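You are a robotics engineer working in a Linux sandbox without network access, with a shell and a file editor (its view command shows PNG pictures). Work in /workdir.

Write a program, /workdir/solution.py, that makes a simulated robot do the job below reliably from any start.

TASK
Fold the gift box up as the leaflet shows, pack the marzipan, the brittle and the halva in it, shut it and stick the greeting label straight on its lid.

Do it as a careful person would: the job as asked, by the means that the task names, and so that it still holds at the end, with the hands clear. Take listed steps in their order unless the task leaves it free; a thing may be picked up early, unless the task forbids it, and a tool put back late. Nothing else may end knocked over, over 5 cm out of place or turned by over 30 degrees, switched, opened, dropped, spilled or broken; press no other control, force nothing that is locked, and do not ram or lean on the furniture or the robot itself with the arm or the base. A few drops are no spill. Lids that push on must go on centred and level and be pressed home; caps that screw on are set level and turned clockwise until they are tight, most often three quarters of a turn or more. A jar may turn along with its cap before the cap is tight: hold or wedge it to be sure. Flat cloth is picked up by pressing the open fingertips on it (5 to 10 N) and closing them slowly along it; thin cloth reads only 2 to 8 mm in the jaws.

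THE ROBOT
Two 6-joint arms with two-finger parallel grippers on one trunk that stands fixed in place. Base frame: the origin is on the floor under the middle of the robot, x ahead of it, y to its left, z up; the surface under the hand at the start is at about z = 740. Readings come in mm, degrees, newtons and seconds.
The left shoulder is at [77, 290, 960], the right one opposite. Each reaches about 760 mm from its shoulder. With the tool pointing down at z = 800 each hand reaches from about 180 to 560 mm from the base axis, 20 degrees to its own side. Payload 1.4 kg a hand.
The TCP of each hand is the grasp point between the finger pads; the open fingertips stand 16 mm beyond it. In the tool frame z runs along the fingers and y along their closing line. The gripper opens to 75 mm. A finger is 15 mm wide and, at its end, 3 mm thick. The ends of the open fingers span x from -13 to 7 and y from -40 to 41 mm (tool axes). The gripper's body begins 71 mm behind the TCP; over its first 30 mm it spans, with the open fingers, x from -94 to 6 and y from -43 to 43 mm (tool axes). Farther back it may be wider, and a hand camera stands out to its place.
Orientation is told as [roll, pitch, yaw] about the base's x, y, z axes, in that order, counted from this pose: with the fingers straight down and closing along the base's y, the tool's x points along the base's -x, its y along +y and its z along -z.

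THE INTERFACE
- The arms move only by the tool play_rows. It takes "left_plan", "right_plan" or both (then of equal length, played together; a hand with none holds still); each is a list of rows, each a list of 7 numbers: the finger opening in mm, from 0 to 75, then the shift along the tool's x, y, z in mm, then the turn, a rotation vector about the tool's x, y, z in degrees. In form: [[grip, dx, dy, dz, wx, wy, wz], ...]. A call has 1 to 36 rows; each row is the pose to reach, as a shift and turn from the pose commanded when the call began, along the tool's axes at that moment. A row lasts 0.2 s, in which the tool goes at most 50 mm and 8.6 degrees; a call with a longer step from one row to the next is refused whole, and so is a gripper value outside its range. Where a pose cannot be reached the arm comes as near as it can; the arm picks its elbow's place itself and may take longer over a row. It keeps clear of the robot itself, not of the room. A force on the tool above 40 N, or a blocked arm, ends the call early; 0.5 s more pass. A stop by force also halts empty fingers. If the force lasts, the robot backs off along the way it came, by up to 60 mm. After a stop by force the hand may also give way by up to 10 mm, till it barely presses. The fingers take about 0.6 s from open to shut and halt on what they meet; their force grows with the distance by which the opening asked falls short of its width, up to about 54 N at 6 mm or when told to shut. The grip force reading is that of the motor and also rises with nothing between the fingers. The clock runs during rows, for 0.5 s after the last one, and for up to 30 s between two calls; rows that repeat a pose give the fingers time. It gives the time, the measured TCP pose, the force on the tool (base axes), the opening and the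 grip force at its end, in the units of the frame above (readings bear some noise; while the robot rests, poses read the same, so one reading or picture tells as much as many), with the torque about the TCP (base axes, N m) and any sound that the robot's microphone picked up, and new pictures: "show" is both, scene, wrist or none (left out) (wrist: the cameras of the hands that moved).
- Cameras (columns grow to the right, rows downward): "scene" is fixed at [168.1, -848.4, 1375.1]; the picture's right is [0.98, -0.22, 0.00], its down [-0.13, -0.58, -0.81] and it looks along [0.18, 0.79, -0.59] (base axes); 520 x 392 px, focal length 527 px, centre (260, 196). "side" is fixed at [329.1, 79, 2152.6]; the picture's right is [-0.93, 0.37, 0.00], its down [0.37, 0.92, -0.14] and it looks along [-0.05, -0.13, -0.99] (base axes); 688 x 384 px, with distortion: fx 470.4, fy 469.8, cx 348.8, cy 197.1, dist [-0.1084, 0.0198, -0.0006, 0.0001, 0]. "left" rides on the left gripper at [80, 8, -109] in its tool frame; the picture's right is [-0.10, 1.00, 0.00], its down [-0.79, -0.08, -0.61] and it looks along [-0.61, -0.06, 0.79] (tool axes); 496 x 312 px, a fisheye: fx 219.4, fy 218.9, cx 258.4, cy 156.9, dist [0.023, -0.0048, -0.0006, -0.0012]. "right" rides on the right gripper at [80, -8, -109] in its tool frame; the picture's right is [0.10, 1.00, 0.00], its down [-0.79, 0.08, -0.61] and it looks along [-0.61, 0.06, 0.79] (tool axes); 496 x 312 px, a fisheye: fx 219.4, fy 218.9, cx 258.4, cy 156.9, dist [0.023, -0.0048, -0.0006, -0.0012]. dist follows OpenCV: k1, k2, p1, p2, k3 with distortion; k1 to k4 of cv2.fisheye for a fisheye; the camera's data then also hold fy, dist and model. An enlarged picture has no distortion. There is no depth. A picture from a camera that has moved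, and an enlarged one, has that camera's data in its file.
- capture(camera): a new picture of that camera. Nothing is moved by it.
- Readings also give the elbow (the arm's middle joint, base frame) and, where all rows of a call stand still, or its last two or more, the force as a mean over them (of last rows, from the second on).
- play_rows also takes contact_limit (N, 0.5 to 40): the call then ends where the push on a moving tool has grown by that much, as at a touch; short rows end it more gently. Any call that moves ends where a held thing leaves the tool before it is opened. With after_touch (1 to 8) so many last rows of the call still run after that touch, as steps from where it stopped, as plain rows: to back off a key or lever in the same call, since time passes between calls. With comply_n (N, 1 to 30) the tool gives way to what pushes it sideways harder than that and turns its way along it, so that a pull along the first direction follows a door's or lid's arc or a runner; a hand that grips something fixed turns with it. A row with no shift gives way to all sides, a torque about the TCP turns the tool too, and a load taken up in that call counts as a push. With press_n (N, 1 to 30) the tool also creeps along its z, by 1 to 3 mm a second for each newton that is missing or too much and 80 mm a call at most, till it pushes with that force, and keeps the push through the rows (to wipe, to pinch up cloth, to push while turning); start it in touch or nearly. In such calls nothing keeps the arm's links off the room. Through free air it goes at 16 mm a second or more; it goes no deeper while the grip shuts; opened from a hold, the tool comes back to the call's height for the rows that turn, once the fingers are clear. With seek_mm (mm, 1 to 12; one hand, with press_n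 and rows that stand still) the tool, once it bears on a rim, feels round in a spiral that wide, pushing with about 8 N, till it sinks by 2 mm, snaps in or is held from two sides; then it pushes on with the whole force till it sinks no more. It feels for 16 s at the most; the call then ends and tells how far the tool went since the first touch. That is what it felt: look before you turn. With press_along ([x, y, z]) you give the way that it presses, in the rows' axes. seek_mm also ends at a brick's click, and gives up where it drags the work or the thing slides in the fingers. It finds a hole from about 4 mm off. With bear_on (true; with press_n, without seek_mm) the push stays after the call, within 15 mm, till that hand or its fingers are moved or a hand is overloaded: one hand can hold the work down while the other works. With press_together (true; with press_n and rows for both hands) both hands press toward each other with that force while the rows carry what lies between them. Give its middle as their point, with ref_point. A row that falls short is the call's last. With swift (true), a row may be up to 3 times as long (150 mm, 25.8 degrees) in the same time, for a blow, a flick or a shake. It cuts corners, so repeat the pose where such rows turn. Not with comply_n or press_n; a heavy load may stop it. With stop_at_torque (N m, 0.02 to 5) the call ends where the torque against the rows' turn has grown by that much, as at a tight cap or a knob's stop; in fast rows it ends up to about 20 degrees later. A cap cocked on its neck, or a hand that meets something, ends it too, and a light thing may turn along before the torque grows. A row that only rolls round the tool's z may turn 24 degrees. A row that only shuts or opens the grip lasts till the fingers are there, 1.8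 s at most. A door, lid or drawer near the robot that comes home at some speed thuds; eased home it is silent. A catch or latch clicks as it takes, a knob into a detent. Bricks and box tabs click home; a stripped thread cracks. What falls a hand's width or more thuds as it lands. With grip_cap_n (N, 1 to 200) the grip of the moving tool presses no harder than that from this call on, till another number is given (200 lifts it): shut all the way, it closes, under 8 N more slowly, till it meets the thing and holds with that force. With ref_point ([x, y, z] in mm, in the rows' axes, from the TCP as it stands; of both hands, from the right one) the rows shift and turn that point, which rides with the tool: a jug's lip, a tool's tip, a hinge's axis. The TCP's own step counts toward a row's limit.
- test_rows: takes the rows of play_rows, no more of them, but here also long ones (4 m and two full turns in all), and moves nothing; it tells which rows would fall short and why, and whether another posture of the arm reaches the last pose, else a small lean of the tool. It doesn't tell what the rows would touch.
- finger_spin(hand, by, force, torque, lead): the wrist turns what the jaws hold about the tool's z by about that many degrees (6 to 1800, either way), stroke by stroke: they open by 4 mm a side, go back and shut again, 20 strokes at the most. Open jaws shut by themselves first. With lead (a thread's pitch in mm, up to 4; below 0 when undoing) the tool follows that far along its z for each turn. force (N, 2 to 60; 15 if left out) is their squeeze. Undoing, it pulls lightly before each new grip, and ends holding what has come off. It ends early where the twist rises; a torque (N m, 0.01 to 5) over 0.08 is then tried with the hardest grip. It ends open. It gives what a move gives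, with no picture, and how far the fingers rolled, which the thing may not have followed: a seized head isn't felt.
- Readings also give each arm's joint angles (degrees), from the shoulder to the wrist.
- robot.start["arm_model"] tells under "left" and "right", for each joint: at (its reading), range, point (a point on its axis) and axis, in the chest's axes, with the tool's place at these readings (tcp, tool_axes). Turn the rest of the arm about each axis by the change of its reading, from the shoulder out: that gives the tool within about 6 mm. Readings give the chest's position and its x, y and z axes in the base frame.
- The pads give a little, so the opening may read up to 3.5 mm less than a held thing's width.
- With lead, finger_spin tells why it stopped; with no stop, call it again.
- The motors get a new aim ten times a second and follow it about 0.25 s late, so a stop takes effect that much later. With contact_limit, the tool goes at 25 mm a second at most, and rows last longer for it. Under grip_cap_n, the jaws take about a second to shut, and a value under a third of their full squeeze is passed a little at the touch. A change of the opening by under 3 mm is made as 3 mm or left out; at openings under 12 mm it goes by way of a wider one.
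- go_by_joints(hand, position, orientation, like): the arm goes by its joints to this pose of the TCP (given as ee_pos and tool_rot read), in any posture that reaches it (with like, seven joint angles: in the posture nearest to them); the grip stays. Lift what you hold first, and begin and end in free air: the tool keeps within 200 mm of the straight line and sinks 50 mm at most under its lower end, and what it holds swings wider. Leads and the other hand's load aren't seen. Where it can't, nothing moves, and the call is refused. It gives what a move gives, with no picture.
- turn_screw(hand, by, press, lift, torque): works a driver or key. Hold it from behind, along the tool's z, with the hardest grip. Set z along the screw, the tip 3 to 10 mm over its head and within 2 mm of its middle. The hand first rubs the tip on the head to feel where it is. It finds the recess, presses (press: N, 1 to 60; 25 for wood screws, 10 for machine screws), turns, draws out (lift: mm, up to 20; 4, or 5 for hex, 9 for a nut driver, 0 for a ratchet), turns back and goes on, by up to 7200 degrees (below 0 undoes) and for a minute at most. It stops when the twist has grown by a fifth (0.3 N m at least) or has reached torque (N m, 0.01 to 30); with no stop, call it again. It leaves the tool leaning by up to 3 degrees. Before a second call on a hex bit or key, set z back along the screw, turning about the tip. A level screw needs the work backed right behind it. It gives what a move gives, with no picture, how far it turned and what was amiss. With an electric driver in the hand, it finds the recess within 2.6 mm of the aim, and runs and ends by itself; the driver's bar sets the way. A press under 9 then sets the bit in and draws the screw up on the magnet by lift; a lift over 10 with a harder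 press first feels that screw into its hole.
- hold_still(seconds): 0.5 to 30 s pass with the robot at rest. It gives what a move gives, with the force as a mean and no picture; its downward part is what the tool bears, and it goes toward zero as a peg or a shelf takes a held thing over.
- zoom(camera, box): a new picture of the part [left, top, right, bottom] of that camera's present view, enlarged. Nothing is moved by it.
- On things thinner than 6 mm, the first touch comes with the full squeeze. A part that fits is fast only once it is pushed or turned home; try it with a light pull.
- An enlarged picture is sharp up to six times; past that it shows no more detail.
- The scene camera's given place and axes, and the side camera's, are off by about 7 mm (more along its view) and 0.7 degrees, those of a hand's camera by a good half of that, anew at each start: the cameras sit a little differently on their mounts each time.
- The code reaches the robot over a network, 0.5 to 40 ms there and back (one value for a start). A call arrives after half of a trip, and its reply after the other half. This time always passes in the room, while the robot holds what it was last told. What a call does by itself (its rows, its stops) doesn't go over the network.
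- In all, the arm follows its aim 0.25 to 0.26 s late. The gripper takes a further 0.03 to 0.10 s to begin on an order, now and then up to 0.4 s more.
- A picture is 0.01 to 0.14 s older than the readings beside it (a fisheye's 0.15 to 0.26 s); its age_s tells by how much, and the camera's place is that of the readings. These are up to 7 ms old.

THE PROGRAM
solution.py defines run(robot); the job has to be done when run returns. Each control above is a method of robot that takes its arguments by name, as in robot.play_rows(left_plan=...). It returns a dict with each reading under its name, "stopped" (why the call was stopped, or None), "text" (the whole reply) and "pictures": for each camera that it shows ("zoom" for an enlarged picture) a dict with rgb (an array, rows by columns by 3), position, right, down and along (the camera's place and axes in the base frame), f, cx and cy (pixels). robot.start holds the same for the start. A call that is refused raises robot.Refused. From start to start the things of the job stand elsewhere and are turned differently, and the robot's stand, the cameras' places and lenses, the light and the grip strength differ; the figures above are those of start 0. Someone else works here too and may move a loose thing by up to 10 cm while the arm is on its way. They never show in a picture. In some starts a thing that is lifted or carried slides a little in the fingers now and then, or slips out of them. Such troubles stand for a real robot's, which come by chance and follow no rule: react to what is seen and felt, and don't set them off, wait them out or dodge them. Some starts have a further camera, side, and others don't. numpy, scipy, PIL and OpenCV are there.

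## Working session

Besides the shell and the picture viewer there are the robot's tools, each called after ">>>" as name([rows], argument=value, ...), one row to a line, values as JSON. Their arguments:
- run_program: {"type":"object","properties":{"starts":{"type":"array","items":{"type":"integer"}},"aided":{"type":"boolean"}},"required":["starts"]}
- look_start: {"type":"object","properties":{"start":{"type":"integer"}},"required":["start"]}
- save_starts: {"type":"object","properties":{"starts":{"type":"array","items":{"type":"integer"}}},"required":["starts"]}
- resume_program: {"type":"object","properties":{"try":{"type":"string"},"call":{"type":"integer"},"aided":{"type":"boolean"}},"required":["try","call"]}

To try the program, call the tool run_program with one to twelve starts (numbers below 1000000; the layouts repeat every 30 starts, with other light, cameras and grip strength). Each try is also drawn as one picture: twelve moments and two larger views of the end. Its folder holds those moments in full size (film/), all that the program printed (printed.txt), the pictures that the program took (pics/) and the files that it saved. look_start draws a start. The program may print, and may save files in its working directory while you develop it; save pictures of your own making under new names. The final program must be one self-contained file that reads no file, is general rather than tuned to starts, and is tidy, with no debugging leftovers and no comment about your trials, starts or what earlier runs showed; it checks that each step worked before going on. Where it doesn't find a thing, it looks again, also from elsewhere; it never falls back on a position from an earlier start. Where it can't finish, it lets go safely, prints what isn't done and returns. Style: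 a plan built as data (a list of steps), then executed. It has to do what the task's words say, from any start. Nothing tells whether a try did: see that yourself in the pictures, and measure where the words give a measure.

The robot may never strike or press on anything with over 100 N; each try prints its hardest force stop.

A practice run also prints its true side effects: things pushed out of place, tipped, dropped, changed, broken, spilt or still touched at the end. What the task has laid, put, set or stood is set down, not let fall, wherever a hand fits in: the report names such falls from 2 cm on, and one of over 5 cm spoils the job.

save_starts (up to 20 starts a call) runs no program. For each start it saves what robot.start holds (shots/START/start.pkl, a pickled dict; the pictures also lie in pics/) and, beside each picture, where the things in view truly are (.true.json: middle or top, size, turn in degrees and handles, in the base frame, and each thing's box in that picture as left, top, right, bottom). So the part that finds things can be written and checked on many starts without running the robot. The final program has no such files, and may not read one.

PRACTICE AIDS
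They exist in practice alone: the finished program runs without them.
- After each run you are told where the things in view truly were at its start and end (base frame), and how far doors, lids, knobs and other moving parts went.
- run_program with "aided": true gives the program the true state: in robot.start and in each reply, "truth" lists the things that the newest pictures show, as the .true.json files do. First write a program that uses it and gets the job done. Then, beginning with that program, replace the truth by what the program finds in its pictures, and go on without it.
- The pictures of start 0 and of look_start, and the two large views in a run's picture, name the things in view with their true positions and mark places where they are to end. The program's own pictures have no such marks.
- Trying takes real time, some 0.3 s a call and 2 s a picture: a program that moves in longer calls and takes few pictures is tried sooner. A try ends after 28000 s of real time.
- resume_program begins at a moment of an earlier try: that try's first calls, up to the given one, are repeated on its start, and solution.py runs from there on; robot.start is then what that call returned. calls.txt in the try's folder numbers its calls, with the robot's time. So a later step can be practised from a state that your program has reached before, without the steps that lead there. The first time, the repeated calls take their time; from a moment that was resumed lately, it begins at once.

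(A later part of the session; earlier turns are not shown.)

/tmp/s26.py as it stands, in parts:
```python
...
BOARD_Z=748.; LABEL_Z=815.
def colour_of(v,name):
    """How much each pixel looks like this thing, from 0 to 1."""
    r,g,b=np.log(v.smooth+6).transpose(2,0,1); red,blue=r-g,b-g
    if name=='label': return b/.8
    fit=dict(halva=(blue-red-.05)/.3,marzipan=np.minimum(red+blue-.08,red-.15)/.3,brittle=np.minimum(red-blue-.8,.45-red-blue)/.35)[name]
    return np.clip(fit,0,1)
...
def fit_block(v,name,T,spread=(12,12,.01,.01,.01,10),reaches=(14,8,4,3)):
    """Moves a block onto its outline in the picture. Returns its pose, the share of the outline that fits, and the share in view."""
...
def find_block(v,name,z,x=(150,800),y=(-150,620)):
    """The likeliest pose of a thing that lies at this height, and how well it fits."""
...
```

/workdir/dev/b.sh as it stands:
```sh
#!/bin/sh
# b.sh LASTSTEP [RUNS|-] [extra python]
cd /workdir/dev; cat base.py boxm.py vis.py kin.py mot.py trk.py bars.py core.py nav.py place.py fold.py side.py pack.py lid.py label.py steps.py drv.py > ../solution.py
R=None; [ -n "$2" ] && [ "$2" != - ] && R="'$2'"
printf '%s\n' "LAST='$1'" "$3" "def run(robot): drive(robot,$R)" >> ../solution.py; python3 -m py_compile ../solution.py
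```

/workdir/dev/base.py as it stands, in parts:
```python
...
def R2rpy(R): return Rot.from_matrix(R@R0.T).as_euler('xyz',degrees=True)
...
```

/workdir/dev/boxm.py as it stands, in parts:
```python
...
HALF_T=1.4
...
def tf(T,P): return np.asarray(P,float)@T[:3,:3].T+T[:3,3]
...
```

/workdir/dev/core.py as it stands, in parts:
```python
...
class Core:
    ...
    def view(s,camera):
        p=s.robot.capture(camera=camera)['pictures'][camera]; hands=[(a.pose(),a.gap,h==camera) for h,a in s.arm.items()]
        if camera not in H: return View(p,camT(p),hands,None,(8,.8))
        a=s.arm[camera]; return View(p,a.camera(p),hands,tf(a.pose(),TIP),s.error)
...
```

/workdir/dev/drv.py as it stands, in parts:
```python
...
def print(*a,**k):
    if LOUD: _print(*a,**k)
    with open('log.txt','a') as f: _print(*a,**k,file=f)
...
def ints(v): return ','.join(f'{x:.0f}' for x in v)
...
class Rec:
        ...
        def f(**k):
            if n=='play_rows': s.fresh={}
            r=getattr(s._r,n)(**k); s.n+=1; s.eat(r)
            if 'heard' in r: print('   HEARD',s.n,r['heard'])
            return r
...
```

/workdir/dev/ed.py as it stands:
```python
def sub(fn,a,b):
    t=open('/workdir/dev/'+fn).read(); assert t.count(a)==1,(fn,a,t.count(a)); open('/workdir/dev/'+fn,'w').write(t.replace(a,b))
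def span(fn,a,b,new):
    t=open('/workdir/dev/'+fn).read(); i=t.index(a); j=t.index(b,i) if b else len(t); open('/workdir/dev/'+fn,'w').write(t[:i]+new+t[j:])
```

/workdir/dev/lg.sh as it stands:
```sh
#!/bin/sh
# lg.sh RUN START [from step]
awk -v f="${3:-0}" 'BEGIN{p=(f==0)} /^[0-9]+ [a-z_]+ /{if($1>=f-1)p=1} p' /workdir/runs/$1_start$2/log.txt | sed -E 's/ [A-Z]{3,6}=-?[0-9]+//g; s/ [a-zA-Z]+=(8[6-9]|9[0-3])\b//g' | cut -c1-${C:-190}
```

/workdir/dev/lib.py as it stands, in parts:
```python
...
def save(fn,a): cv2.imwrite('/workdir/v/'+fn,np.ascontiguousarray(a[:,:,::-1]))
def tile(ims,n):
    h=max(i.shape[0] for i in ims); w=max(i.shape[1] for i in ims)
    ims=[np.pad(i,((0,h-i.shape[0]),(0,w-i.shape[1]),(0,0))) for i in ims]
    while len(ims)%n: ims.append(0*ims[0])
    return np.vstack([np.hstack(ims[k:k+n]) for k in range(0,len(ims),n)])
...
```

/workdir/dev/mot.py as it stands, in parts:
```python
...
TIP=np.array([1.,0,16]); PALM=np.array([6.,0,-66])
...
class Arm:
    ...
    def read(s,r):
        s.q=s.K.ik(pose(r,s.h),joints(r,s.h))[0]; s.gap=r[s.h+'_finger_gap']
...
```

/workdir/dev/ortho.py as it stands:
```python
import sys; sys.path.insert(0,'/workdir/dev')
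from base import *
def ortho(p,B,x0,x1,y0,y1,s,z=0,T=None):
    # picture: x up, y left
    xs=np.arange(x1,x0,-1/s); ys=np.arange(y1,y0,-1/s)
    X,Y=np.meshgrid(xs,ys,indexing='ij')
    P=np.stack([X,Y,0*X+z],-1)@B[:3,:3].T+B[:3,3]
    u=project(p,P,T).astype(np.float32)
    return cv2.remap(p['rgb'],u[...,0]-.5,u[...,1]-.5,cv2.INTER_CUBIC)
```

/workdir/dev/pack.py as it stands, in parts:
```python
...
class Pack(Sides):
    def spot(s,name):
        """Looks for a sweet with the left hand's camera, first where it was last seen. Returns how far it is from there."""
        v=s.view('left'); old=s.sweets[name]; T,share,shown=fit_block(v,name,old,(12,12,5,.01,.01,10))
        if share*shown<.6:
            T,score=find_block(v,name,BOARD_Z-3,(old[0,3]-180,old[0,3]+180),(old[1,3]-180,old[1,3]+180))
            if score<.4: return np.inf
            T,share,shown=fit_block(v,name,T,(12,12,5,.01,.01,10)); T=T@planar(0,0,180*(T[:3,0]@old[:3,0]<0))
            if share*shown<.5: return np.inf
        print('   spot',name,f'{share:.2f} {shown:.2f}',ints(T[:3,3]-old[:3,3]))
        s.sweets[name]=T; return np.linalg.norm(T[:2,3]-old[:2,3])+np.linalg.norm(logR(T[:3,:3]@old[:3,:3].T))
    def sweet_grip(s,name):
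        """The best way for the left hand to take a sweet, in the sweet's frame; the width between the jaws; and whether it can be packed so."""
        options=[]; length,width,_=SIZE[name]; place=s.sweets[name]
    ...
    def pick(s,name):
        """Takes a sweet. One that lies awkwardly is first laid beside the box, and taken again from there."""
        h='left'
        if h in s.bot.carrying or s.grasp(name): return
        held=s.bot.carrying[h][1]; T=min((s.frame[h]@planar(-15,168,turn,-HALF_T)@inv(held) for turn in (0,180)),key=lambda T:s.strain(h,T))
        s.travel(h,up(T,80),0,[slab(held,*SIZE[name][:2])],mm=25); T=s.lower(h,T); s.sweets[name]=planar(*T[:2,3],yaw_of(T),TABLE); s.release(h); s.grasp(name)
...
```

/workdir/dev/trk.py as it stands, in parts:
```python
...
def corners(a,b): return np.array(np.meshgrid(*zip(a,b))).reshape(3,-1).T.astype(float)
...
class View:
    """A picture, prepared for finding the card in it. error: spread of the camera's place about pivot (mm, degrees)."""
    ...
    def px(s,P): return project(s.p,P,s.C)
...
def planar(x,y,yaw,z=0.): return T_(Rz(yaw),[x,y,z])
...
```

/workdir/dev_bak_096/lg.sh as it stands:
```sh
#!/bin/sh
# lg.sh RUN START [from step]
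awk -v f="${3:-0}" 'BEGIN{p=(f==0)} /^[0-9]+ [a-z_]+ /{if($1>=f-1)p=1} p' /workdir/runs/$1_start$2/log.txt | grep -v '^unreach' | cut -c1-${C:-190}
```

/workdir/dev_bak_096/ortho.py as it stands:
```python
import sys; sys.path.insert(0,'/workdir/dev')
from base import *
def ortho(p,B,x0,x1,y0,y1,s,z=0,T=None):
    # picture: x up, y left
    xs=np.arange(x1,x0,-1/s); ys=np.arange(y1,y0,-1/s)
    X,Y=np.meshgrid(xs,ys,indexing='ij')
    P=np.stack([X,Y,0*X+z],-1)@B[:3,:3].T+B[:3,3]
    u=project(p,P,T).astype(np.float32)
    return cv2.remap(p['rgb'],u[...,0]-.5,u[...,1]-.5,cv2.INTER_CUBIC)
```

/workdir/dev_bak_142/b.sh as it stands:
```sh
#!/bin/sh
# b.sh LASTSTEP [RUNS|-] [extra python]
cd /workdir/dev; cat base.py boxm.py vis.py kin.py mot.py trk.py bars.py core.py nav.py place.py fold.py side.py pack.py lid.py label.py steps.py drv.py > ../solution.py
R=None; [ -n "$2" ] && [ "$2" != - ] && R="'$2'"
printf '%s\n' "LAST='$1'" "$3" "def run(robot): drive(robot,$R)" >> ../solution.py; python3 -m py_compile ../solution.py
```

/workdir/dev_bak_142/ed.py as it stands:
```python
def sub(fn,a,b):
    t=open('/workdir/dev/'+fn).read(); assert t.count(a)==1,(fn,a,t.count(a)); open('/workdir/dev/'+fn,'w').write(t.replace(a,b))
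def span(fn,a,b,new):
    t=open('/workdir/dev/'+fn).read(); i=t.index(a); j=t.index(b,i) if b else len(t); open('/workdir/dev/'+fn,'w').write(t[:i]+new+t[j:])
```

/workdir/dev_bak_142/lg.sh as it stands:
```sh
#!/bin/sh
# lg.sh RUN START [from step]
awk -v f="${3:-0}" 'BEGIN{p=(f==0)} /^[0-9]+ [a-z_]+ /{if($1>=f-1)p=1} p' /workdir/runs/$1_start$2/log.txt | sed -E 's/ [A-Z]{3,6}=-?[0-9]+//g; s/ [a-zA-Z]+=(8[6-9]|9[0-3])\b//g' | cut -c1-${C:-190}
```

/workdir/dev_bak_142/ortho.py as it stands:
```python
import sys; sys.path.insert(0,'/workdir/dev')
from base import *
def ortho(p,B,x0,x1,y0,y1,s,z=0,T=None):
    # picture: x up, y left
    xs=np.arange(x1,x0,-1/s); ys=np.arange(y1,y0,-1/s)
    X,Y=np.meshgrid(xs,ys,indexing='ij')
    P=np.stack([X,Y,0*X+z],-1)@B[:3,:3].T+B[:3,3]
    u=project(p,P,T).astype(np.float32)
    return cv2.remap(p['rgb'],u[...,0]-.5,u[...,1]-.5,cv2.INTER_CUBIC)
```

```bash
cd /workdir; C=150 dev/lg.sh 154 5
```

```text
   spot marzipan 0.96 1.00 2,8,-3
   spot marzipan 0.97 1.00 1,-0,-0
   gap 33.9 13,2,0 False
   spot marzipan 0.93 1.00 2,-3,-8
   spot marzipan 0.86 1.00 3,-2,-0
   HITCH stopped in row 4 (left hand): the force on the tool passed its limit at 40 N (the readings are from after the  333,132,756
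pack the marzipan: stopped in row 4 (left hand): the force on the tool passed its limit at 40 N (the readings are from after the stop); the commanded 
29 recover @ 308 361,-42,2,0 innerR=94
   to 372,-60,5
30 slide_box lid @ 320 361,-62,5,0 innerR=94
31 park right @ 321 361,-62,5,0
   spot marzipan 0.96 1.00 -4,3,5
   spot marzipan 0.93 1.00 0,-1,1
   gap 31.6 0,-22,0 True
32 pick marzipan @ 330 361,-62,5,0
   in hand 0.92 -1,-0,1 0,1,0
   lies 2,60,10,177,0 59
33 pack marzipan @ 341 361,-62,5,0
34 park right @ 342 361,-62,5,0
   spot brittle 1.00 1.00 5,9,-2
   spot brittle 1.00 1.00 1,0,-1
   gap 41.7 0,2,0 False
   spot brittle 0.69 1.00 4,1,-1
   spot brittle 0.73 1.00 -2,1,-1
   spot brittle 0.75 1.00 -0,-1,-0
   spot brittle 0.72 1.00 0,-0,-1
   spot brittle 0.73 1.00 0,-0,0
pack the brittle: the brittle is not to be made out
```

```bash
cd /workdir; cat > /tmp/v.py <<'E'
exec(open('/workdir/dev/lib.py').read())
V=pickle.load(open('/workdir/runs/154_start5/views.pkl','rb')); W=[v for v in V if v[0]=='35pick' and v[1]=='left'][2:4]; ims=[]
for step,cam,p,C,hands,th in W:
    v=View(p,C,[(*hands[h],h==cam) for h in H]); t=th['brittle']; T=planar(*t['centre'][:2],t['yaw'],740)
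    G,a,b=fit_block(v,'brittle',T,(12,12,5,.01,.01,10)); print(tf(hands['left'][0],TIP),R2rpy(hands['left'][0][:3,:3]),t['centre'],t['yaw'],a,b,G[:3,3])
    im=p['rgb'].copy()
    for q in v.px(tf(G,corners((-37.5,-21,0),(37.5,21,17)))): cv2.circle(im,(int(q[0]),int(q[1])),1,(0,0,255),-1)
    ims+=[im,np.dstack([colour_of(v,'brittle')*255]*3).astype(np.uint8)]
save('a.png',tile([i[:200,100:420] for i in ims],4))
E
python3 /tmp/v.py
```

```text
[335.  102.  821.5] [  0.  -31.4   4.8] [329.0, 107.0, 748.0] -175.0 0.6875 1.0 [344.4 102.7 739.1]
[337.7 105.6 777.5] [  0.6 -31.7   4.6] [329.0, 107.0, 748.0] -175.0 0.578125 1.0 [345.  100.7 738.3]
```

View /workdir/v/a.png

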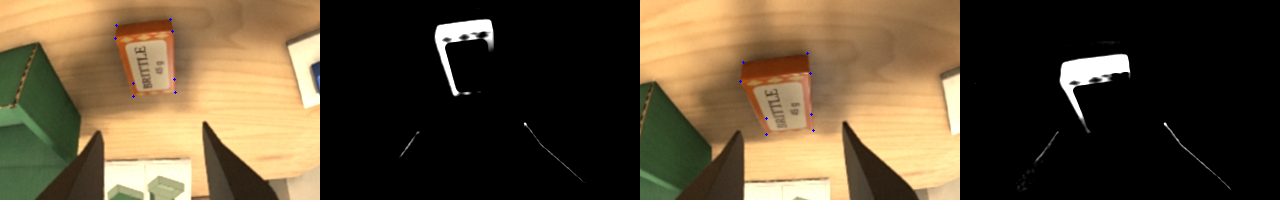

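```bash
cd /workdir; cat > /tmp/e.py <<'E'
exec(open('/workdir/dev/ed.py').read())
span('pack.py',"        v=s.view('left'); old=s.sweets[name]","        s.sweets[name]=T; return",'''        v=s.view('left'); old=s.sweets[name]
        def fit(T):
            T,share,shown=fit_block(v,name,T,(12,12,5,.01,.01,10)); return T@planar(0,0,180*(T[:3,0]@old[:3,0]<0)),share*shown
        T,score=fit(old)
        if score<.6:
            other,_=find_block(v,name,BOARD_Z-3,(old[0,3]-180,old[0,3]+180),(old[1,3]-180,old[1,3]+180))
            if other is not None: T,score=max((T,score),fit(other),key=lambda f:f[1])
        print('   spot',name,f'{score:.2f}',ints(T[:3,3]-old[:3,3]))
        if score<.42: return np.inf
''')
sub('pack.py',"planar(-15,168,turn,-HALF_T)","planar(-15,182,turn,-HALF_T)")
E
python3 /tmp/e.py; dev/b.sh end - 'PEEK=0; MAXT=3'
```

```text
(no output)
```

>>> run_program(starts=[1,3,4,5,17,20], aided=true)

```text
start 1: the program ran to its end; ended at 568 s after 249 calls; force stops 1, the hardest at 40 N; side effects: eid box right front ear is still touched; eid box left back ear is still touched; picture: runs/155_start1/film.png
truly, at the start (base frame, mm): gift box middle [379.0, -35.0, 741.0], turned -93.0 degrees; marzipan middle [504.0, 319.0, 757.0], turned -117.0 degrees; gift box inside top [383.0, -35.0, 743.0], turned -93.0 degrees; brittle middle [580.0, 286.0, 756.0], turned -113.0 degrees; halva middle [655.0, 254.0, 757.0], turned -109.0 degrees; greeting label middle [468.0, -422.0, 815.0], turned -89.0 degrees; gift box right front ear middle [281.0, -152.0, 741.0], turned to -0.0 degrees (shut 90.0, open 0.0); gift box front wall middle [286.0, -30.0, 741.0], turned to 0.0 degrees (shut 90.0, open 0.0); gift box right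 outer wall middle [372.0, -164.0, 741.0], turned to 0.0 degrees (shut 90.0, open 0.0); gift box right wall top middle [370.0, -199.0, 741.0], turned to 0.0 degrees (shut 90.0, open 0.0); gift box right inner wall middle [369.0, -233.0, 741.0], turned to 0.0 degrees (shut 90.0, open 0.0); gift box right back ear middle [464.0, -162.0, 741.0], turned to 0.0 degrees (shut 90.0, open 0.0); gift box back wall middle [472.0, -39.0, 741.0], turned to -0.0 degrees (shut 90.0, open 0.0); gift box left front ear middle [294.0, 92.0, 741.0], turned to -0.0 degrees (shut 90.0, open 0.0); gift box left outer wall middle [386.0, 95.0, 741.0], turned to 0.0 degrees (shut 90.0, open 0.0); gift box left wall top middle [387.0, 130.0, 741.0], turned to 0.0 degrees (shut 90.0, open 0.0)
truly, at the end (base frame, mm): gift box middle [385.0, 6.0, 742.0], turned -81.0 degrees; marzipan middle [504.0, 319.0, 757.0], turned -117.0 degrees; gift box inside top [389.0, 7.0, 743.0], turned -81.0 degrees; brittle middle [580.0, 286.0, 756.0], turned -113.0 degrees; halva middle [655.0, 254.0, 757.0], turned -109.0 degrees; greeting label middle [468.0, -422.0, 815.0], turned -89.0 degrees; gift box left back ear middle [404.0, 106.0, 772.0], turned to 87.4 degrees (shut 90.0, open 0.0); gift box right front ear middle [357.0, -96.0, 779.0], turned to 87.7 degrees (shut 90.0, open 0.0); gift box right outer wall middle [405.0, -123.0, 742.0], turned to 0.0 degrees (shut 90.0, open 0.0); gift box right back ear middle [434.0, -84.0, 772.0], turned to 87.3 degrees (shut 90.0, open 0.0); gift box left outer wall middle [365.0, 134.0, 742.0], turned to 0.2 degrees (shut 90.0, open 0.0); gift box left front ear middle [327.0, 96.0, 778.0], turned to 84.2 degrees (shut 90.0, open 0.0); gift box right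 wall top middle [411.0, -157.0, 742.0], turned to 4.1 degrees (shut 90.0, open 0.0); gift box left wall top middle [360.0, 169.0, 742.0], turned to 0.7 degrees (shut 90.0, open 0.0); gift box left lid wing middle [430.0, 125.0, 865.0], turned to -0.8 degrees (shut 90.0, open 0.0); gift box right inner wall middle [416.0, -190.0, 748.0], turned to 5.7 degrees (shut 90.0, open 0.0)
truly, parts that move: gift box right front ear turns from 90 (shut) to 0 (open) degrees: -0 at the start, -14.6 to 155.5 on the way, 87.7 at the end; gift box front wall turns from 90 (shut) to 0 (open) degrees: 0 at the start, 0 to 141.9 on the way, 74.9 at the end; gift box right outer wall turns from 90 (shut) to 0 (open) degrees: 0 at the start, -0.2 to 2.9 on the way, 0 at the end; gift box right wall top turns from 90 (shut) to 0 (open) degrees: 0 at the start, 0 to 7.9 on the way, 4.1 at the end; gift box right inner wall turns from 90 (shut) to 0 (open) degrees: 0 at the start, 0 to 11.1 on the way, 5.7 at the end; gift box right back ear turns from 90 (shut) to 0 (open) degrees: 0 at the start, -4 to 148.8 on the way, 87.3 at the end; gift box back wall turns from 90 (shut) to 0 (open) degrees: -0 at the start, -0 to 138.4 on the way, 89.8 at the end; gift box left front ear turns from 90 (shut) to 0 (open) degrees: -0 at the start, -17.6 to 144.1 on the way, 84.2 at the end
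END 26recover 249 ['16lift_side@193', '19roll_side@212', '22roll_side@229', '25roll_side@246']

start 3: the program ran to its end; ended at 798 s after 369 calls; force stops 0; side effects: none; picture: runs/155_start3/film.png
truly, at the start (base frame, mm): gift box middle [235.0, -115.0, 741.0], turned -93.0 degrees; marzipan middle [410.0, 258.0, 757.0], turned 89.0 degrees; gift box inside top [239.0, -115.0, 743.0], turned -93.0 degrees; brittle middle [328.0, 255.0, 756.0], turned 93.0 degrees; halva middle [246.0, 251.0, 757.0], turned 97.0 degrees; greeting label middle [377.0, -392.0, 815.0], turned -105.0 degrees; gift box back wall middle [328.0, -120.0, 741.0], turned to -0.0 degrees (shut 90.0, open 0.0); gift box left inner wall middle [246.0, 84.0, 741.0], turned to 0.0 degrees (shut 90.0, open 0.0); gift box left wall top middle [244.0, 50.0, 741.0], turned to 0.0 degrees (shut 90.0, open 0.0); gift box right back ear middle [320.0, -242.0, 741.0], turned to 0.0 degrees (shut 90.0, open 0.0); gift box left back ear middle [333.0, 2.0, 741.0], turned to 0.0 degrees (shut 90.0, open 0.0); gift box lid middle [419.0, -125.0, 741.0], turned to -0.0 degrees (shut 90.0, open 0.0); gift box left outer wall middle [242.0, 15.0, 741.0], turned to 0.0 degrees (shut 90.0, open 0.0); gift box right outer wall middle [228.0, -245.0, 741.0], turned to 0.0 degrees (shut 90.0, open 0.0); gift box right lid wing middle [414.0, -235.0, 741.0], turned to 0.0 degrees (shut 90.0, open 0.0); sweets board middle [328.0, 255.0, 744.0], turned 93.0 degrees
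truly, at the end (base frame, mm): gift box middle [371.0, -14.0, 741.0], turned -83.0 degrees; marzipan middle [368.0, 44.0, 752.0], turned -173.0 degrees; gift box inside top [375.0, -14.0, 743.0], turned -83.0 degrees; brittle middle [379.0, -67.0, 751.0], turned -173.0 degrees; halva middle [373.0, -3.0, 752.0], turned -173.0 degrees; greeting label middle [377.0, -392.0, 815.0], turned -105.0 degrees; gift box left lid wing middle [418.0, 103.0, 865.0], turned to -0.1 degrees (shut 90.0, open 0.0); gift box right lid wing middle [445.0, -117.0, 865.0], turned to 0.0 degrees (shut 90.0, open 0.0); gift box right wall top middle [382.0, -109.0, 805.0], turned to 78.9 degrees (shut 90.0, open 0.0); gift box tuck flap middle [432.0, -7.0, 952.0], turned to -0.0 degrees (shut 90.0, open 0.0); gift box right outer wall middle [383.0, -112.0, 773.0], turned to 89.7 degrees (shut 90.0, open 0.0); gift box right inner wall middle [382.0, -105.0, 775.0], turned to 100.3 degrees (shut 90.0, open 0.0); gift box left inner wall middle [356.0, 104.0, 803.0], turned to 61.8 degrees (shut 90.0, open 0.0); gift box right front ear middle [348.0, -113.0, 772.0], turned to 89.6 degrees (shut 90.0, open 0.0); gift box lid middle [432.0, -7.0, 864.0], turned to -0.1 degrees (shut 90.0, open 0.0); gift box left wall top middle [353.0, 131.0, 785.0], turned to 49.8 degrees (shut 90.0, open 0.0)
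truly, parts that move: gift box back wall turns from 90 (shut) to 0 (open) degrees: -0 at the start, -0 to 137.5 on the way, 90 at the end; gift box left inner wall turns from 90 (shut) to 0 (open) degrees: 0 at the start, 0 to 110.1 on the way, 61.8 at the end; gift box left wall top turns from 90 (shut) to 0 (open) degrees: 0 at the start, 0 to 98.3 on the way, 49.8 at the end; gift box right back ear turns from 90 (shut) to 0 (open) degrees: 0 at the start, 0 to 147.2 on the way, 89.6 at the end; gift box left back ear turns from 90 (shut) to 0 (open) degrees: 0 at the start, -2.1 to 145.6 on the way, 85.9 at the end; gift box lid turns from 90 (shut) to 0 (open) degrees: -0 at the start, -0.2 to 0.1 on the way, -0.1 at the end; gift box left outer wall turns from 90 (shut) to 0 (open) degrees: 0 at the start, -0.1 to 89.9 on the way, 39.8 at the end; gift box right outer wall turns from 90 (shut) to 0 (open) degrees: 0 at the start, -0.1 to 90.4 on the way, 89.7 at the end
END 47recover 369 ['22lift_side@235', '30pack@284', '38pack@319', '46hold_tuck@366']

start 4: the program ran to its end; ended at 566 s after 273 calls; force stops 1, the hardest at 40 N; side effects: none; picture: runs/155_start4/film.png
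truly, at the start (base frame, mm): gift box middle [397.0, -82.0, 741.0], turned -120.0 degrees; marzipan middle [347.0, 191.0, 757.0], turned -75.0 degrees; gift box inside top [401.0, -84.0, 743.0], turned -120.0 degrees; brittle middle [425.0, 217.0, 756.0], turned -71.0 degrees; halva middle [503.0, 244.0, 757.0], turned -67.0 degrees; greeting label middle [511.0, -388.0, 815.0], turned -97.0 degrees; sweets board middle [425.0, 217.0, 744.0], turned -71.0 degrees; gift box left front ear middle [380.0, 70.0, 741.0], turned to -0.0 degrees (shut 90.0, open 0.0); gift box left inner wall middle [498.0, 90.0, 741.0], turned to 0.0 degrees (shut 90.0, open 0.0); gift box left wall top middle [480.0, 60.0, 741.0], turned to 0.0 degrees (shut 90.0, open 0.0); gift box left outer wall middle [463.0, 30.0, 741.0], turned to 0.0 degrees (shut 90.0, open 0.0); gift box front wall middle [317.0, -35.0, 741.0], turned to 0.0 degrees (shut 90.0, open 0.0); gift box right inner wall middle [297.0, -254.0, 741.0], turned to 0.0 degrees (shut 90.0, open 0.0); gift box left back ear middle [538.0, -23.0, 741.0], turned to 0.0 degrees (shut 90.0, open 0.0); gift box right wall top middle [314.0, -224.0, 741.0], turned to 0.0 degrees (shut 90.0, open 0.0); label feeder middle [551.0, -392.0, 777.0], turned -97.0 degrees
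truly, at the end (base frame, mm): gift box middle [324.0, -130.0, 797.0], turned -113.0 degrees; marzipan middle [347.0, 191.0, 757.0], turned -75.0 degrees; gift box inside top [327.0, -131.0, 794.0], turned -113.0 degrees; brittle middle [425.0, 217.0, 756.0], turned -71.0 degrees; halva middle [503.0, 244.0, 757.0], turned -67.0 degrees; greeting label middle [511.0, -388.0, 815.0], turned -97.0 degrees; gift box left front ear middle [377.0, -40.0, 847.0], turned to 71.7 degrees (shut 90.0, open 0.0); gift box right inner wall middle [336.0, -260.0, 827.0], turned to 70.4 degrees (shut 90.0, open 0.0); gift box right wall top middle [310.0, -277.0, 819.0], turned to 31.9 degrees (shut 90.0, open 0.0); gift box right front ear middle [298.0, -225.0, 846.0], turned to 85.2 degrees (shut 90.0, open 0.0); gift box left wall top middle [390.0, 21.0, 798.0], turned to 1.2 degrees (shut 90.0, open 0.0); gift box left inner wall middle [405.0, 52.0, 799.0], turned to 0.9 degrees (shut 90.0, open 0.0); gift box right outer wall middle [296.0, -248.0, 807.0], turned to 48.2 degrees (shut 90.0, open 0.0); gift box left outer wall middle [376.0, -11.0, 797.0], turned to 0.9 degrees (shut 90.0, open 0.0); gift box front wall middle [323.0, -130.0, 870.0], turned to 82.3 degrees (shut 90.0, open 0.0); gift box right back ear middle [338.0, -241.0, 769.0], turned to 85.8 degrees (shut 90.0, open 0.0)
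truly, parts that move: gift box left front ear turns from 90 (shut) to 0 (open) degrees: -0 at the start, -21.8 to 143.8 on the way, 71.7 at the end; gift box left inner wall turns from 90 (shut) to 0 (open) degrees: 0 at the start, 0 to 1 on the way, 0.9 at the end; gift box left wall top turns from 90 (shut) to 0 (open) degrees: 0 at the start, 0 to 1.9 on the way, 1.2 at the end; gift box left outer wall turns from 90 (shut) to 0 (open) degrees: 0 at the start, 0 to 2.6 on the way, 0.9 at the end; gift box front wall turns from 90 (shut) to 0 (open) degrees: 0 at the start, 0 to 144.2 on the way, 82.3 at the end; gift box right inner wall turns from 90 (shut) to 0 (open) degrees: 0 at the start, -0.3 to 122.9 on the way, 70.4 at the end; gift box left back ear turns from 90 (shut) to 0 (open) degrees: 0 at the start, -2.5 to 148.5 on the way, 77.1 at the end; gift box right wall top turns from 90 (shut) to 0 (open) degrees: 0 at the start, 0 to 61.1 on the way, 31.9 at the end
END 25recover 273 ['7lift_front@98', '18lift_side@222', '22lock_side@250', '24slide_box@270']

start 5: the program ran to its end; ended at 626 s after 274 calls; force stops 0; side effects: none; picture: runs/155_start5/film.png
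truly, at the start (base frame, mm): gift box middle [242.0, -21.0, 741.0], turned -92.0 degrees; marzipan middle [218.0, 426.0, 757.0], turned -143.0 degrees; gift box inside top [246.0, -21.0, 743.0], turned -92.0 degrees; brittle middle [271.0, 364.0, 756.0], turned -139.0 degrees; halva middle [324.0, 302.0, 757.0], turned -135.0 degrees; greeting label middle [380.0, -342.0, 815.0], turned -79.0 degrees; gift box back wall middle [336.0, -24.0, 741.0], turned to -0.0 degrees (shut 90.0, open 0.0); gift box right outer wall middle [239.0, -151.0, 741.0], turned to 0.0 degrees (shut 90.0, open 0.0); gift box front wall middle [150.0, -18.0, 741.0], turned to 0.0 degrees (shut 90.0, open 0.0); gift box right back ear middle [330.0, -146.0, 741.0], turned to 0.0 degrees (shut 90.0, open 0.0); gift box left outer wall middle [246.0, 109.0, 741.0], turned to 0.0 degrees (shut 90.0, open 0.0); gift box right wall top middle [238.0, -186.0, 741.0], turned to 0.0 degrees (shut 90.0, open 0.0); gift box left back ear middle [338.0, 99.0, 741.0], turned to 0.0 degrees (shut 90.0, open 0.0); gift box right front ear middle [147.0, -141.0, 741.0], turned to -0.0 degrees (shut 90.0, open 0.0); sweets board middle [271.0, 364.0, 744.0], turned -139.0 degrees; gift box lid middle [427.0, -27.0, 741.0], turned to -0.0 degrees (shut 90.0, open 0.0)
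truly, at the end (base frame, mm): gift box middle [450.0, -30.0, 741.0], turned -110.0 degrees; marzipan middle [218.0, 426.0, 757.0], turned -143.0 degrees; gift box inside top [454.0, -31.0, 743.0], turned -110.0 degrees; brittle middle [271.0, 364.0, 756.0], turned -139.0 degrees; halva middle [324.0, 302.0, 757.0], turned -135.0 degrees; greeting label middle [380.0, -342.0, 815.0], turned -79.0 degrees; gift box left lid wing middle [571.0, 43.0, 863.0], turned to -0.8 degrees (shut 90.0, open 0.0); gift box right lid wing middle [495.0, -164.0, 863.0], turned to -0.9 degrees (shut 90.0, open 0.0); gift box right front ear middle [357.0, -115.0, 778.0], turned to 51.1 degrees (shut 90.0, open 0.0); gift box left front ear middle [433.0, 79.0, 782.0], turned to 87.5 degrees (shut 90.0, open 0.0); gift box left back ear middle [522.0, 48.0, 777.0], turned to 84.2 degrees (shut 90.0, open 0.0); gift box right back ear middle [454.0, -140.0, 776.0], turned to 76.1 degrees (shut 90.0, open 0.0); gift box left wall top middle [507.0, 125.0, 742.0], turned to 0.4 degrees (shut 90.0, open 0.0); gift box left inner wall middle [519.0, 157.0, 742.0], turned to 0.2 degrees (shut 90.0, open 0.0); gift box left outer wall middle [495.0, 92.0, 742.0], turned to 0.1 degrees (shut 90.0, open 0.0); gift box right wall top middle [394.0, -185.0, 742.0], turned to 0.9 degrees (shut 90.0, open 0.0)
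truly, parts that move: gift box back wall turns from 90 (shut) to 0 (open) degrees: -0 at the start, -0 to 137.5 on the way, 78.3 at the end; gift box right outer wall turns from 90 (shut) to 0 (open) degrees: 0 at the start, -3.1 to 1.6 on the way, 0 at the end; gift box front wall turns from 90 (shut) to 0 (open) degrees: 0 at the start, 0 to 124.4 on the way, 58.8 at the end; gift box right back ear turns from 90 (shut) to 0 (open) degrees: 0 at the start, 0 to 141.6 on the way, 76.1 at the end; gift box left outer wall turns from 90 (shut) to 0 (open) degrees: 0 at the start, -3.4 to 3.4 on the way, 0.1 at the end; gift box right wall top turns from 90 (shut) to 0 (open) degrees: 0 at the start, 0 to 4.1 on the way, 0.9 at the end; gift box left back ear turns from 90 (shut) to 0 (open) degrees: 0 at the start, -4.7 to 149.6 on the way, 84.2 at the end; gift box right front ear turns from 90 (shut) to 0 (open) degrees: -0 at the start, -8 to 147.2 on the way, 51.1 at the end
GIVEUP 29recover 271 it has been tried 3 times ['15slide_box@170', '19flatten_front_ears@203', '28roll_side@262']

start 17: the program ran to its end; ended at 716 s after 314 calls; force stops 1, the hardest at 41 N; side effects: eid box right side is still touched; eid box right inner is still touched; eid box left inner is still touched; picture: runs/155_start17/film.png
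truly, at the start (base frame, mm): gift box middle [317.0, 89.0, 741.0], turned -98.0 degrees; marzipan middle [505.0, 296.0, 757.0], turned 37.0 degrees; gift box inside top [321.0, 88.0, 743.0], turned -98.0 degrees; brittle middle [451.0, 358.0, 756.0], turned 41.0 degrees; halva middle [397.0, 420.0, 757.0], turned 45.0 degrees; greeting label middle [489.0, -292.0, 815.0], turned -121.0 degrees; gift box right outer wall middle [299.0, -40.0, 741.0], turned to 0.0 degrees (shut 90.0, open 0.0); gift box right wall top middle [294.0, -75.0, 741.0], turned to 0.0 degrees (shut 90.0, open 0.0); gift box left wall top middle [341.0, 252.0, 741.0], turned to 0.0 degrees (shut 90.0, open 0.0); gift box right front ear middle [209.0, -19.0, 741.0], turned to -0.0 degrees (shut 90.0, open 0.0); gift box left inner wall middle [346.0, 286.0, 741.0], turned to 0.0 degrees (shut 90.0, open 0.0); gift box left front ear middle [244.0, 223.0, 741.0], turned to -0.0 degrees (shut 90.0, open 0.0); gift box left outer wall middle [336.0, 217.0, 741.0], turned to 0.0 degrees (shut 90.0, open 0.0); gift box right inner wall middle [289.0, -109.0, 741.0], turned to 0.0 degrees (shut 90.0, open 0.0); gift box right back ear middle [391.0, -46.0, 741.0], turned to 0.0 degrees (shut 90.0, open 0.0); gift box front wall middle [226.0, 102.0, 741.0], turned to 0.0 degrees (shut 90.0, open 0.0)
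truly, at the end (base frame, mm): gift box middle [330.0, 13.0, 742.0], turned -89.0 degrees; marzipan middle [505.0, 296.0, 757.0], turned 37.0 degrees; brittle middle [451.0, 358.0, 756.0], turned 41.0 degrees; halva middle [398.0, 420.0, 757.0], turned 45.0 degrees; greeting label middle [489.0, -292.0, 815.0], turned -121.0 degrees; gift box right front ear middle [296.0, -83.0, 773.0], turned to 89.6 degrees (shut 90.0, open 0.0); gift box left inner wall middle [328.0, 102.0, 776.0], turned to 105.4 degrees (shut 90.0, open 0.0); gift box left outer wall middle [327.0, 111.0, 773.0], turned to 89.5 degrees (shut 90.0, open 0.0); gift box left back ear middle [363.0, 109.0, 774.0], turned to 89.5 degrees (shut 90.0, open 0.0); gift box right inner wall middle [332.0, -79.0, 775.0], turned to 102.5 degrees (shut 90.0, open 0.0); gift box right outer wall middle [332.0, -86.0, 773.0], turned to 90.0 degrees (shut 90.0, open 0.0); gift box left wall top middle [327.0, 108.0, 806.0], turned to 68.4 degrees (shut 90.0, open 0.0); gift box right wall top middle [332.0, -82.0, 805.0], turned to 77.8 degrees (shut 90.0, open 0.0); gift box left front ear middle [292.0, 107.0, 774.0], turned to 89.5 degrees (shut 90.0, open 0.0); gift box right back ear middle [368.0, -81.0, 773.0], turned to 89.6 degrees (shut 90.0, open 0.0); gift box left lid wing middle [396.0, 125.0, 865.0], turned to -0.4 degrees (shut 90.0, open 0.0)
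truly, parts that move: gift box right outer wall turns from 90 (shut) to 0 (open) degrees: 0 at the start, -0.2 to 90.4 on the way, 90 at the end; gift box right wall top turns from 90 (shut) to 0 (open) degrees: 0 at the start, 0 to 83.1 on the way, 77.8 at the end; gift box left wall top turns from 90 (shut) to 0 (open) degrees: 0 at the start, 0 to 89.1 on the way, 68.4 at the end; gift box right front ear turns from 90 (shut) to 0 (open) degrees: -0 at the start, -24.3 to 147.6 on the way, 89.6 at the end; gift box left inner wall turns from 90 (shut) to 0 (open) degrees: 0 at the start, 0 to 111.3 on the way, 105.4 at the end; gift box left front ear turns from 90 (shut) to 0 (open) degrees: -0 at the start, -25.7 to 142 on the way, 89.5 at the end; gift box left outer wall turns from 90 (shut) to 0 (open) degrees: 0 at the start, 0 to 90.4 on the way, 89.5 at the end; gift box right inner wall turns from 90 (shut) to 0 (open) degrees: 0 at the start, 0 to 111.5 on the way, 102.5 at the end
END 35recover 314 ['19lock_side@210', '26lock_side@260', '30lock_side@285', '34lock_side@311']

start 20: the program crashed; ended at 40 s after 39 calls; force stops 0; side effects: none; picture: runs/155_start20/film.png
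truly, at the start (base frame, mm): gift box middle [268.0, -120.0, 741.0], turned -88.0 degrees; marzipan middle [515.0, 185.0, 757.0], turned 81.0 degrees; gift box inside top [272.0, -120.0, 743.0], turned -88.0 degrees; brittle middle [433.0, 192.0, 756.0], turned 85.0 degrees; halva middle [351.0, 199.0, 757.0], turned 89.0 degrees; greeting label middle [432.0, -492.0, 815.0], turned -72.0 degrees; gift box right outer wall middle [273.0, -250.0, 741.0], turned to 0.0 degrees (shut 90.0, open 0.0); gift box back wall middle [361.0, -116.0, 741.0], turned to -0.0 degrees (shut 90.0, open 0.0); gift box right back ear middle [364.0, -239.0, 741.0], turned to 0.0 degrees (shut 90.0, open 0.0); gift box right wall top middle [274.0, -284.0, 741.0], turned to 0.0 degrees (shut 90.0, open 0.0); gift box front wall middle [176.0, -123.0, 741.0], turned to 0.0 degrees (shut 90.0, open 0.0); gift box right front ear middle [181.0, -245.0, 741.0], turned to 0.0 degrees (shut 90.0, open 0.0); gift box right inner wall middle [275.0, -319.0, 741.0], turned to 0.0 degrees (shut 90.0, open 0.0); gift box lid middle [453.0, -113.0, 741.0], turned to -0.0 degrees (shut 90.0, open 0.0); gift box right lid wing middle [457.0, -224.0, 741.0], turned to 0.0 degrees (shut 90.0, open 0.0); gift box left outer wall middle [264.0, 10.0, 741.0], turned to 0.0 degrees (shut 90.0, open 0.0)
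truly, at the end (base frame, mm): gift box middle [268.0, -120.0, 741.0], turned -88.0 degrees; marzipan middle [515.0, 185.0, 757.0], turned 81.0 degrees; gift box inside top [272.0, -120.0, 743.0], turned -88.0 degrees; brittle middle [433.0, 192.0, 756.0], turned 85.0 degrees; halva middle [351.0, 199.0, 757.0], turned 89.0 degrees; greeting label middle [432.0, -492.0, 815.0], turned -72.0 degrees; sweets board middle [433.0, 192.0, 744.0], turned 85.0 degrees; label feeder middle [470.0, -479.0, 777.0], turned -72.0 degrees; gift box left inner wall middle [261.0, 79.0, 741.0], turned to 0.0 degrees (shut 90.0, open 0.0); gift box right inner wall middle [275.0, -319.0, 741.0], turned to 0.0 degrees (shut 90.0, open 0.0); gift box left back ear middle [356.0, 6.0, 741.0], turned to 0.0 degrees (shut 90.0, open 0.0); gift box left wall top middle [263.0, 45.0, 741.0], turned to 0.0 degrees (shut 90.0, open 0.0); gift box left lid wing middle [450.0, -3.0, 741.0], turned to 0.0 degrees (shut 90.0, open 0.0); gift box right wall top middle [274.0, -284.0, 741.0], turned to 0.0 degrees (shut 90.0, open 0.0); gift box right back ear middle [364.0, -239.0, 741.0], turned to 0.0 degrees (shut 90.0, open 0.0); gift box left outer wall middle [264.0, 10.0, 741.0], turned to 0.0 degrees (shut 90.0, open 0.0)
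truly, parts that move: gift box right outer wall turns from 90 (shut) to 0 (open) degrees: 0 at the start, 0 to 0 on the way, 0 at the end; gift box back wall turns from 90 (shut) to 0 (open) degrees: -0 at the start, -0 to -0 on the way, -0 at the end; gift box right back ear turns from 90 (shut) to 0 (open) degrees: 0 at the start, 0 to 0 on the way, 0 at the end; gift box right wall top turns from 90 (shut) to 0 (open) degrees: 0 at the start, 0 to 0 on the way, 0 at the end; gift box front wall turns from 90 (shut) to 0 (open) degrees: 0 at the start, 0 to 0 on the way, 0 at the end; gift box right front ear turns from 90 (shut) to 0 (open) degrees: 0 at the start, 0 to 0 on the way, 0 at the end; gift box right inner wall turns from 90 (shut) to 0 (open) degrees: 0 at the start, 0 to 0 on the way, 0 at the end; gift box lid turns from 90 (shut) to 0 (open) degrees: -0 at the start, -0 to -0 on the way, -0 at the end
ion.py", line 591, in expect
    if not ok: raise Trouble(otherwise)
               ^^^^^^^^^^^^^^^^^^^^^^^^
<run_path>.Trouble: the label is not to be found

During handling of the above exception, another exception occurred:

Traceback (most recent call last):
  File "solution.py", line 1331, in run
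    def run(robot): drive(robot,None)
                    ~~~~~^^^^^^^^^^^^
  File "solution.py", line 1317, in drive
    s.work(plan); _print('DONE',s.robot.n,'label',s.label_truth(),*[s.rel(n) for n in SWEETS],s.troubles)
    ~~~~~~^^^^^^
  File "solution.py", line 1216, in work
    s.attempt(stage,stage.steps)
    ~~~~~~~~~^^^^^^^^^^^^^^^^^^^
  File "solution.py", line 1284, in attempt
    s.stage=stage.name; s.index=len(stage.steps)-len(steps); super().attempt(stage,steps)
                                                             ~~~~~~~~~~~~~~~^^^^^^^^^^^^^
  File "solution.py", line 1199, in attempt
    print(f'{stage.name}: {trouble}'); s.perform('recover',stage.hinges)
                                       ~~~~~~~~~^^^^^^^^^^^^^^^^^^^^^^^^
  File "solution.py", line 1290, in perform
    s.last=s.step; super().perform(name,*args); t=s.robot.things.get('gift box')
                   ~~~~~~~~~~~~~~~^^^^^^^^^^^^
  File "solution.py", line 1194, in perform
    def perform(s,name,*args): getattr(s,name)(*args)
                               ~~~~~~~~~~~~~~~^^^^^^^
  File "solution.py", line 1206, in recover
    s.travel(h,up(s.home_pose(h),rise),None if h in s.bot.carrying else OPEN)
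    ~~~~~~~~^^^^^^^^^^^^^^^^^^^^^^^^^^^^^^^^^^^^^^^^^^^^^^^^^^^^^^^^^^^^^^^^^
  File "solution.py", line 668, in travel
    room=s.room([a.goal]+way+[goal],max(grip,a.gap),load); ends=np.minimum(np.linalg.norm([T[:3,3]-a.goal[:3,3] for T in [a.goal]+way+[goal]],axis=1)/4+room[0],
         ~~~~~~^^^^^^^^^^^^^^^^^^^^^^^^^^^^^^^^^^^^^^^^^^
  File "solution.py", line 640, in room
    tops=s.obstacles(); cloud=np.vstack([hand_cloud(gap),*load]); least=[]
  File "solution.py", line 637, in obstacles
    return np.vstack(P+[slab(s.label@planar(40,0,0),120,118),slab(s.label,85,60)])
                             ~~~~~~~^~~~~~~~~~~~~~~
ValueError: matmul: Input operand 0 does not have enough dimensions (has 0, gufunc core with signature (n?,k),(k,m?)->(n?,m?) requires 1)
```

```bash
cd /workdir; cp -r dev dev_bak_155; f(){ echo "== $1 from $2"; C=175 dev/lg.sh 155 $1 $2 | grep -v "^   hold\|^to \|HEARD" | sed -E 's/\(the readings.*after the//; s/; the commanded pose.*one//' | grep -v "^[a-z ]*: stopped" | head -$3; }; f 1 13 12; f 3 21 14; f 4 7 5; f 4 18 14; f 5 7 16; f 17 18 34
```

```text
== 1 from 13
12 crease_ear right B @ 143 435,17,4,0 back=71 earBL=5 front=77
13 crease_ear left F @ 157 436,17,4,0  back=71 earFL=84 front=80
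14 crease_ear left B @ 169 436,17,5,0 back=71 front=80
   to 372,0,0
15 slide_box right @ 182 383,5,1,0 earFL=84
   HITCH stopped in row 5 (left hand): the force on the tool passed its limit at 40 N   362,-181,787
  look#33 lr 1210 0.78 d-9,1,-1 innerR=97(6) topR=59(4) outerR=62(0)
17 recover @ 204 385,10,2,0 earFL=84 innerR=6 topR=4
18 hold_back_wall left @ 208 383,12,4,0 earFL=84 front=75
   gap 2.2
roll the right side over the ears: the side wall is not folded over the ears
  look#35 lr 1118 0.77 d-10,-1,-0(6)
== 3 from 21
20 slide_box left @ 222 375,-94,3,0 earBL=84 earFL=83 innerR=100 topR=79
21 hold_side_wall right @ 226 374,-93,3,0 innerR=101 topR=80
lift the left side flap: the side flap did not rise
23 recover @ 244 374,-99,2,0 earFL=84 innerL=18 innerR=100 topL=11 topR=79
24 hold_side_wall right @ 248 375,-102,2,0 innerL=18 innerR=101 topR=79
   gap 8.6
25 roll_side left @ 252 375,-103,1,0 innerL=110 innerR=101 topL=70 topR=79
26 lock_side left @ 260 374,-103,2,0 innerR=100 topL=70 topR=79
   to 372,-20,5
  look#47 lr 731 0.65 d-2,-10,-4 innerL=94(62) topL=80(50) outerL=83(51)
27 slide_box lid @ 272 371,-15,7,0 innerL=62 innerR=100 outerL=51 topL=50 topR=79
28 park right @ 273 371,-15,7,0 innerL=62 outerL=51 topL=50 topR=79
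   spot marzipan 0.95 2,-3,1
   spot marzipan 0.99 2,0,1
== 4 from 7
6 crease_back @ 81 423,-109,-6,0 earBL=14 earBR=6
   HITCH stopped in row 16 (right hand): the arm was blocked 348,-219,800
unreachable right [ 374.2 -272.4  889.7] [29.1 39.6 -8. ] [-10.5  45.3  78.5  84.5  60.5   4.2] 3.591024895285984
8 recover @ 109 432,-111,-2,0 earBL=14 earFR=30
9 lift_front @ 109 432,-111,-2,0 earBL=14 earFR=30
== 4 from 18
17 slide_box right @ 208 388,-147,-15,0 earFL=84 earFR=85
   HITCH stopped in row 6 (left hand): the force on the tool passed its limit at 40 N   336,-265,843
  look#37 lr 1077 0.82 d-4,-0,0 innerR=48(6) outerR=84(44)
19 recover @ 233 387,-147,-15,0 earFL=84 earFR=85 innerR=6 outerR=44 topR=18
  look#38 l 486 0.93 d-6,-1,1 innerR=48(6)
20 hold_back_wall left @ 237 387,-145,-13,0 earFL=84 innerR=6
   gap 8.1
21 roll_side right @ 241 388,-144,-13,0 earFL=84 innerR=122 topR=57
   HITCH stopped in row 12 (right hand): the held thing left the tool 368,-241,769
   press 7 -6,0,11 -1,1,-1 [15.6  5.4]
   press 13 -6,2,9 -1,1,-1 [22.  7.]
   press 18 -4,2,7 -1,1,-2 [28.6  8.1]
   press 23 -4,1,12 -2,1,-3 [39.2 10. ]
   press 27 -4,4,17 -3,1,-3 [47.5 11.2]
== 5 from 7
6 crease_back @ 68 394,-10,-10,0 earBL=12
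7 lift_front @ 89 396,-11,-9,0 back=78 earBL=12 front=22
8 raise_front @ 96 399,-13,-8,0 back=77 earBL=12 front=51
9 flatten_front_ears @ 103 399,-13,-8,0  back=77 earBL=12 front=42
10 crease_front @ 112 400,-14,-8,0 earBL=12 earBR=6 earFR=6
11 crease_ear right F @ 124 400,-14,-8,0 back=76 earBL=12 front=68
12 crease_ear right B @ 136 400,-14,-8,0 back=70 earBL=12 front=68
13 crease_ear left F @ 150 400,-14,-8,0 back=70 earBR=83 front=70
14 crease_ear left B @ 162 400,-14,-8,0 back=68 earBR=83 front=70
   to 392,30,-20
lift the right side flap: the front wall is not in the jaws
  look#30 lr 1249 0.84 d6,-3,-1 outerR=83(0)(1)
16 recover @ 178 423,-29,-12,0 earBR=83
17 lift_front @ 178 423,-29,-12,0 earBR=83
18 raise_front @ 178 423,-29,-12,0 earBR=83
  look#31 r 115 0.57 d9,2,-1 outerR=81(0)(1)
== 17 from 18
17 hold_back_wall left @ 198 369,-23,-9,0 earFL=83 innerR=8 topR=12
   HITCH stopped in row 11 (right hand): the held thing left the tool 352,-115,767
   gap 8.4
18 roll_side right @ 203 370,-24,-11,0 earFL=83 innerR=112 topR=69
   HITCH stopped in row 12 (right hand): the held thing left the tool 372,-125,766
   press 7 -14,-5,23 -0,2,10 [32.5  5.4]
   press 13 -16,-4,28 -1,1,8 [45.6  7.3]
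   press 18 -17,-3,31 -2,-1,6 [57.3  9.1]
   press 23 -18,-1,35 -2,-1,5 [71.1 11.4]
   HITCH stopped in row 2 (right hand): the force on the tool passed its limit at 41 N  372,-126,764
20 recover @ 221 381,-28,-8,0 earFL=83 innerR=104 topR=75
   to 372,0,0
21 slide_box left @ 233 369,-2,0,0 earFL=83 innerR=104 topR=75
22 hold_side_wall right @ 237 369,-3,0,0 back=84 innerR=103 topR=77
23 lift_side left @ 246 369,-2,0,0 back=84 innerL=10 innerR=104 topL=11 topR=77
24 hold_side_wall right @ 246 369,-2,0,0 back=84 innerL=10 innerR=104 topL=11 topR=77
   gap 8.4
25 roll_side left @ 250 369,-5,0,0 innerL=111 innerR=103 topL=69 topR=77
   HITCH stopped in row 1 (left hand): the held thing left the tool 388,88,767
   press 7 -10,3,14 -3,-2,1 [31.3  6.7]
   press 13 -10,2,21 -3,-1,0 [47.9  9.5]
   press 18 -14,5,26 -3,-1,-0 [62.5 11.9]
   press 23 -12,3,30 -4,1,-4 [73.4 13.4]
   press 27 -10,-0,28 -3,-0,-1 [73.2 13.4]
   HITCH stopped in row 1 (left hand): the held thing left the tool 388,88,766
roll the left side over the ears: the tabs did not click
  look#40 lr 888 0.76 d6,-3,-1 innerL=97(64)
27 recover @ 269 347,7,1,0 innerL=64 outerL=51 topL=46 topR=77
  look#41 r 594 0.86 d7,-0,-0 innerL=96(64)
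28 hold_side_wall right @ 273 347,5,1,0 back=84 innerL=64 innerR=103 topR=77
   gap 8.4
29 roll_side left @ 277 347,6,1,0 innerL=110 innerR=103 topL=70 topR=77
   press 7 -3,-3,12 -2,-4,-1 [42.3  9.1]
   press 13 -2,-3,9 -2,-3,-2 [48.8 11.5]
```

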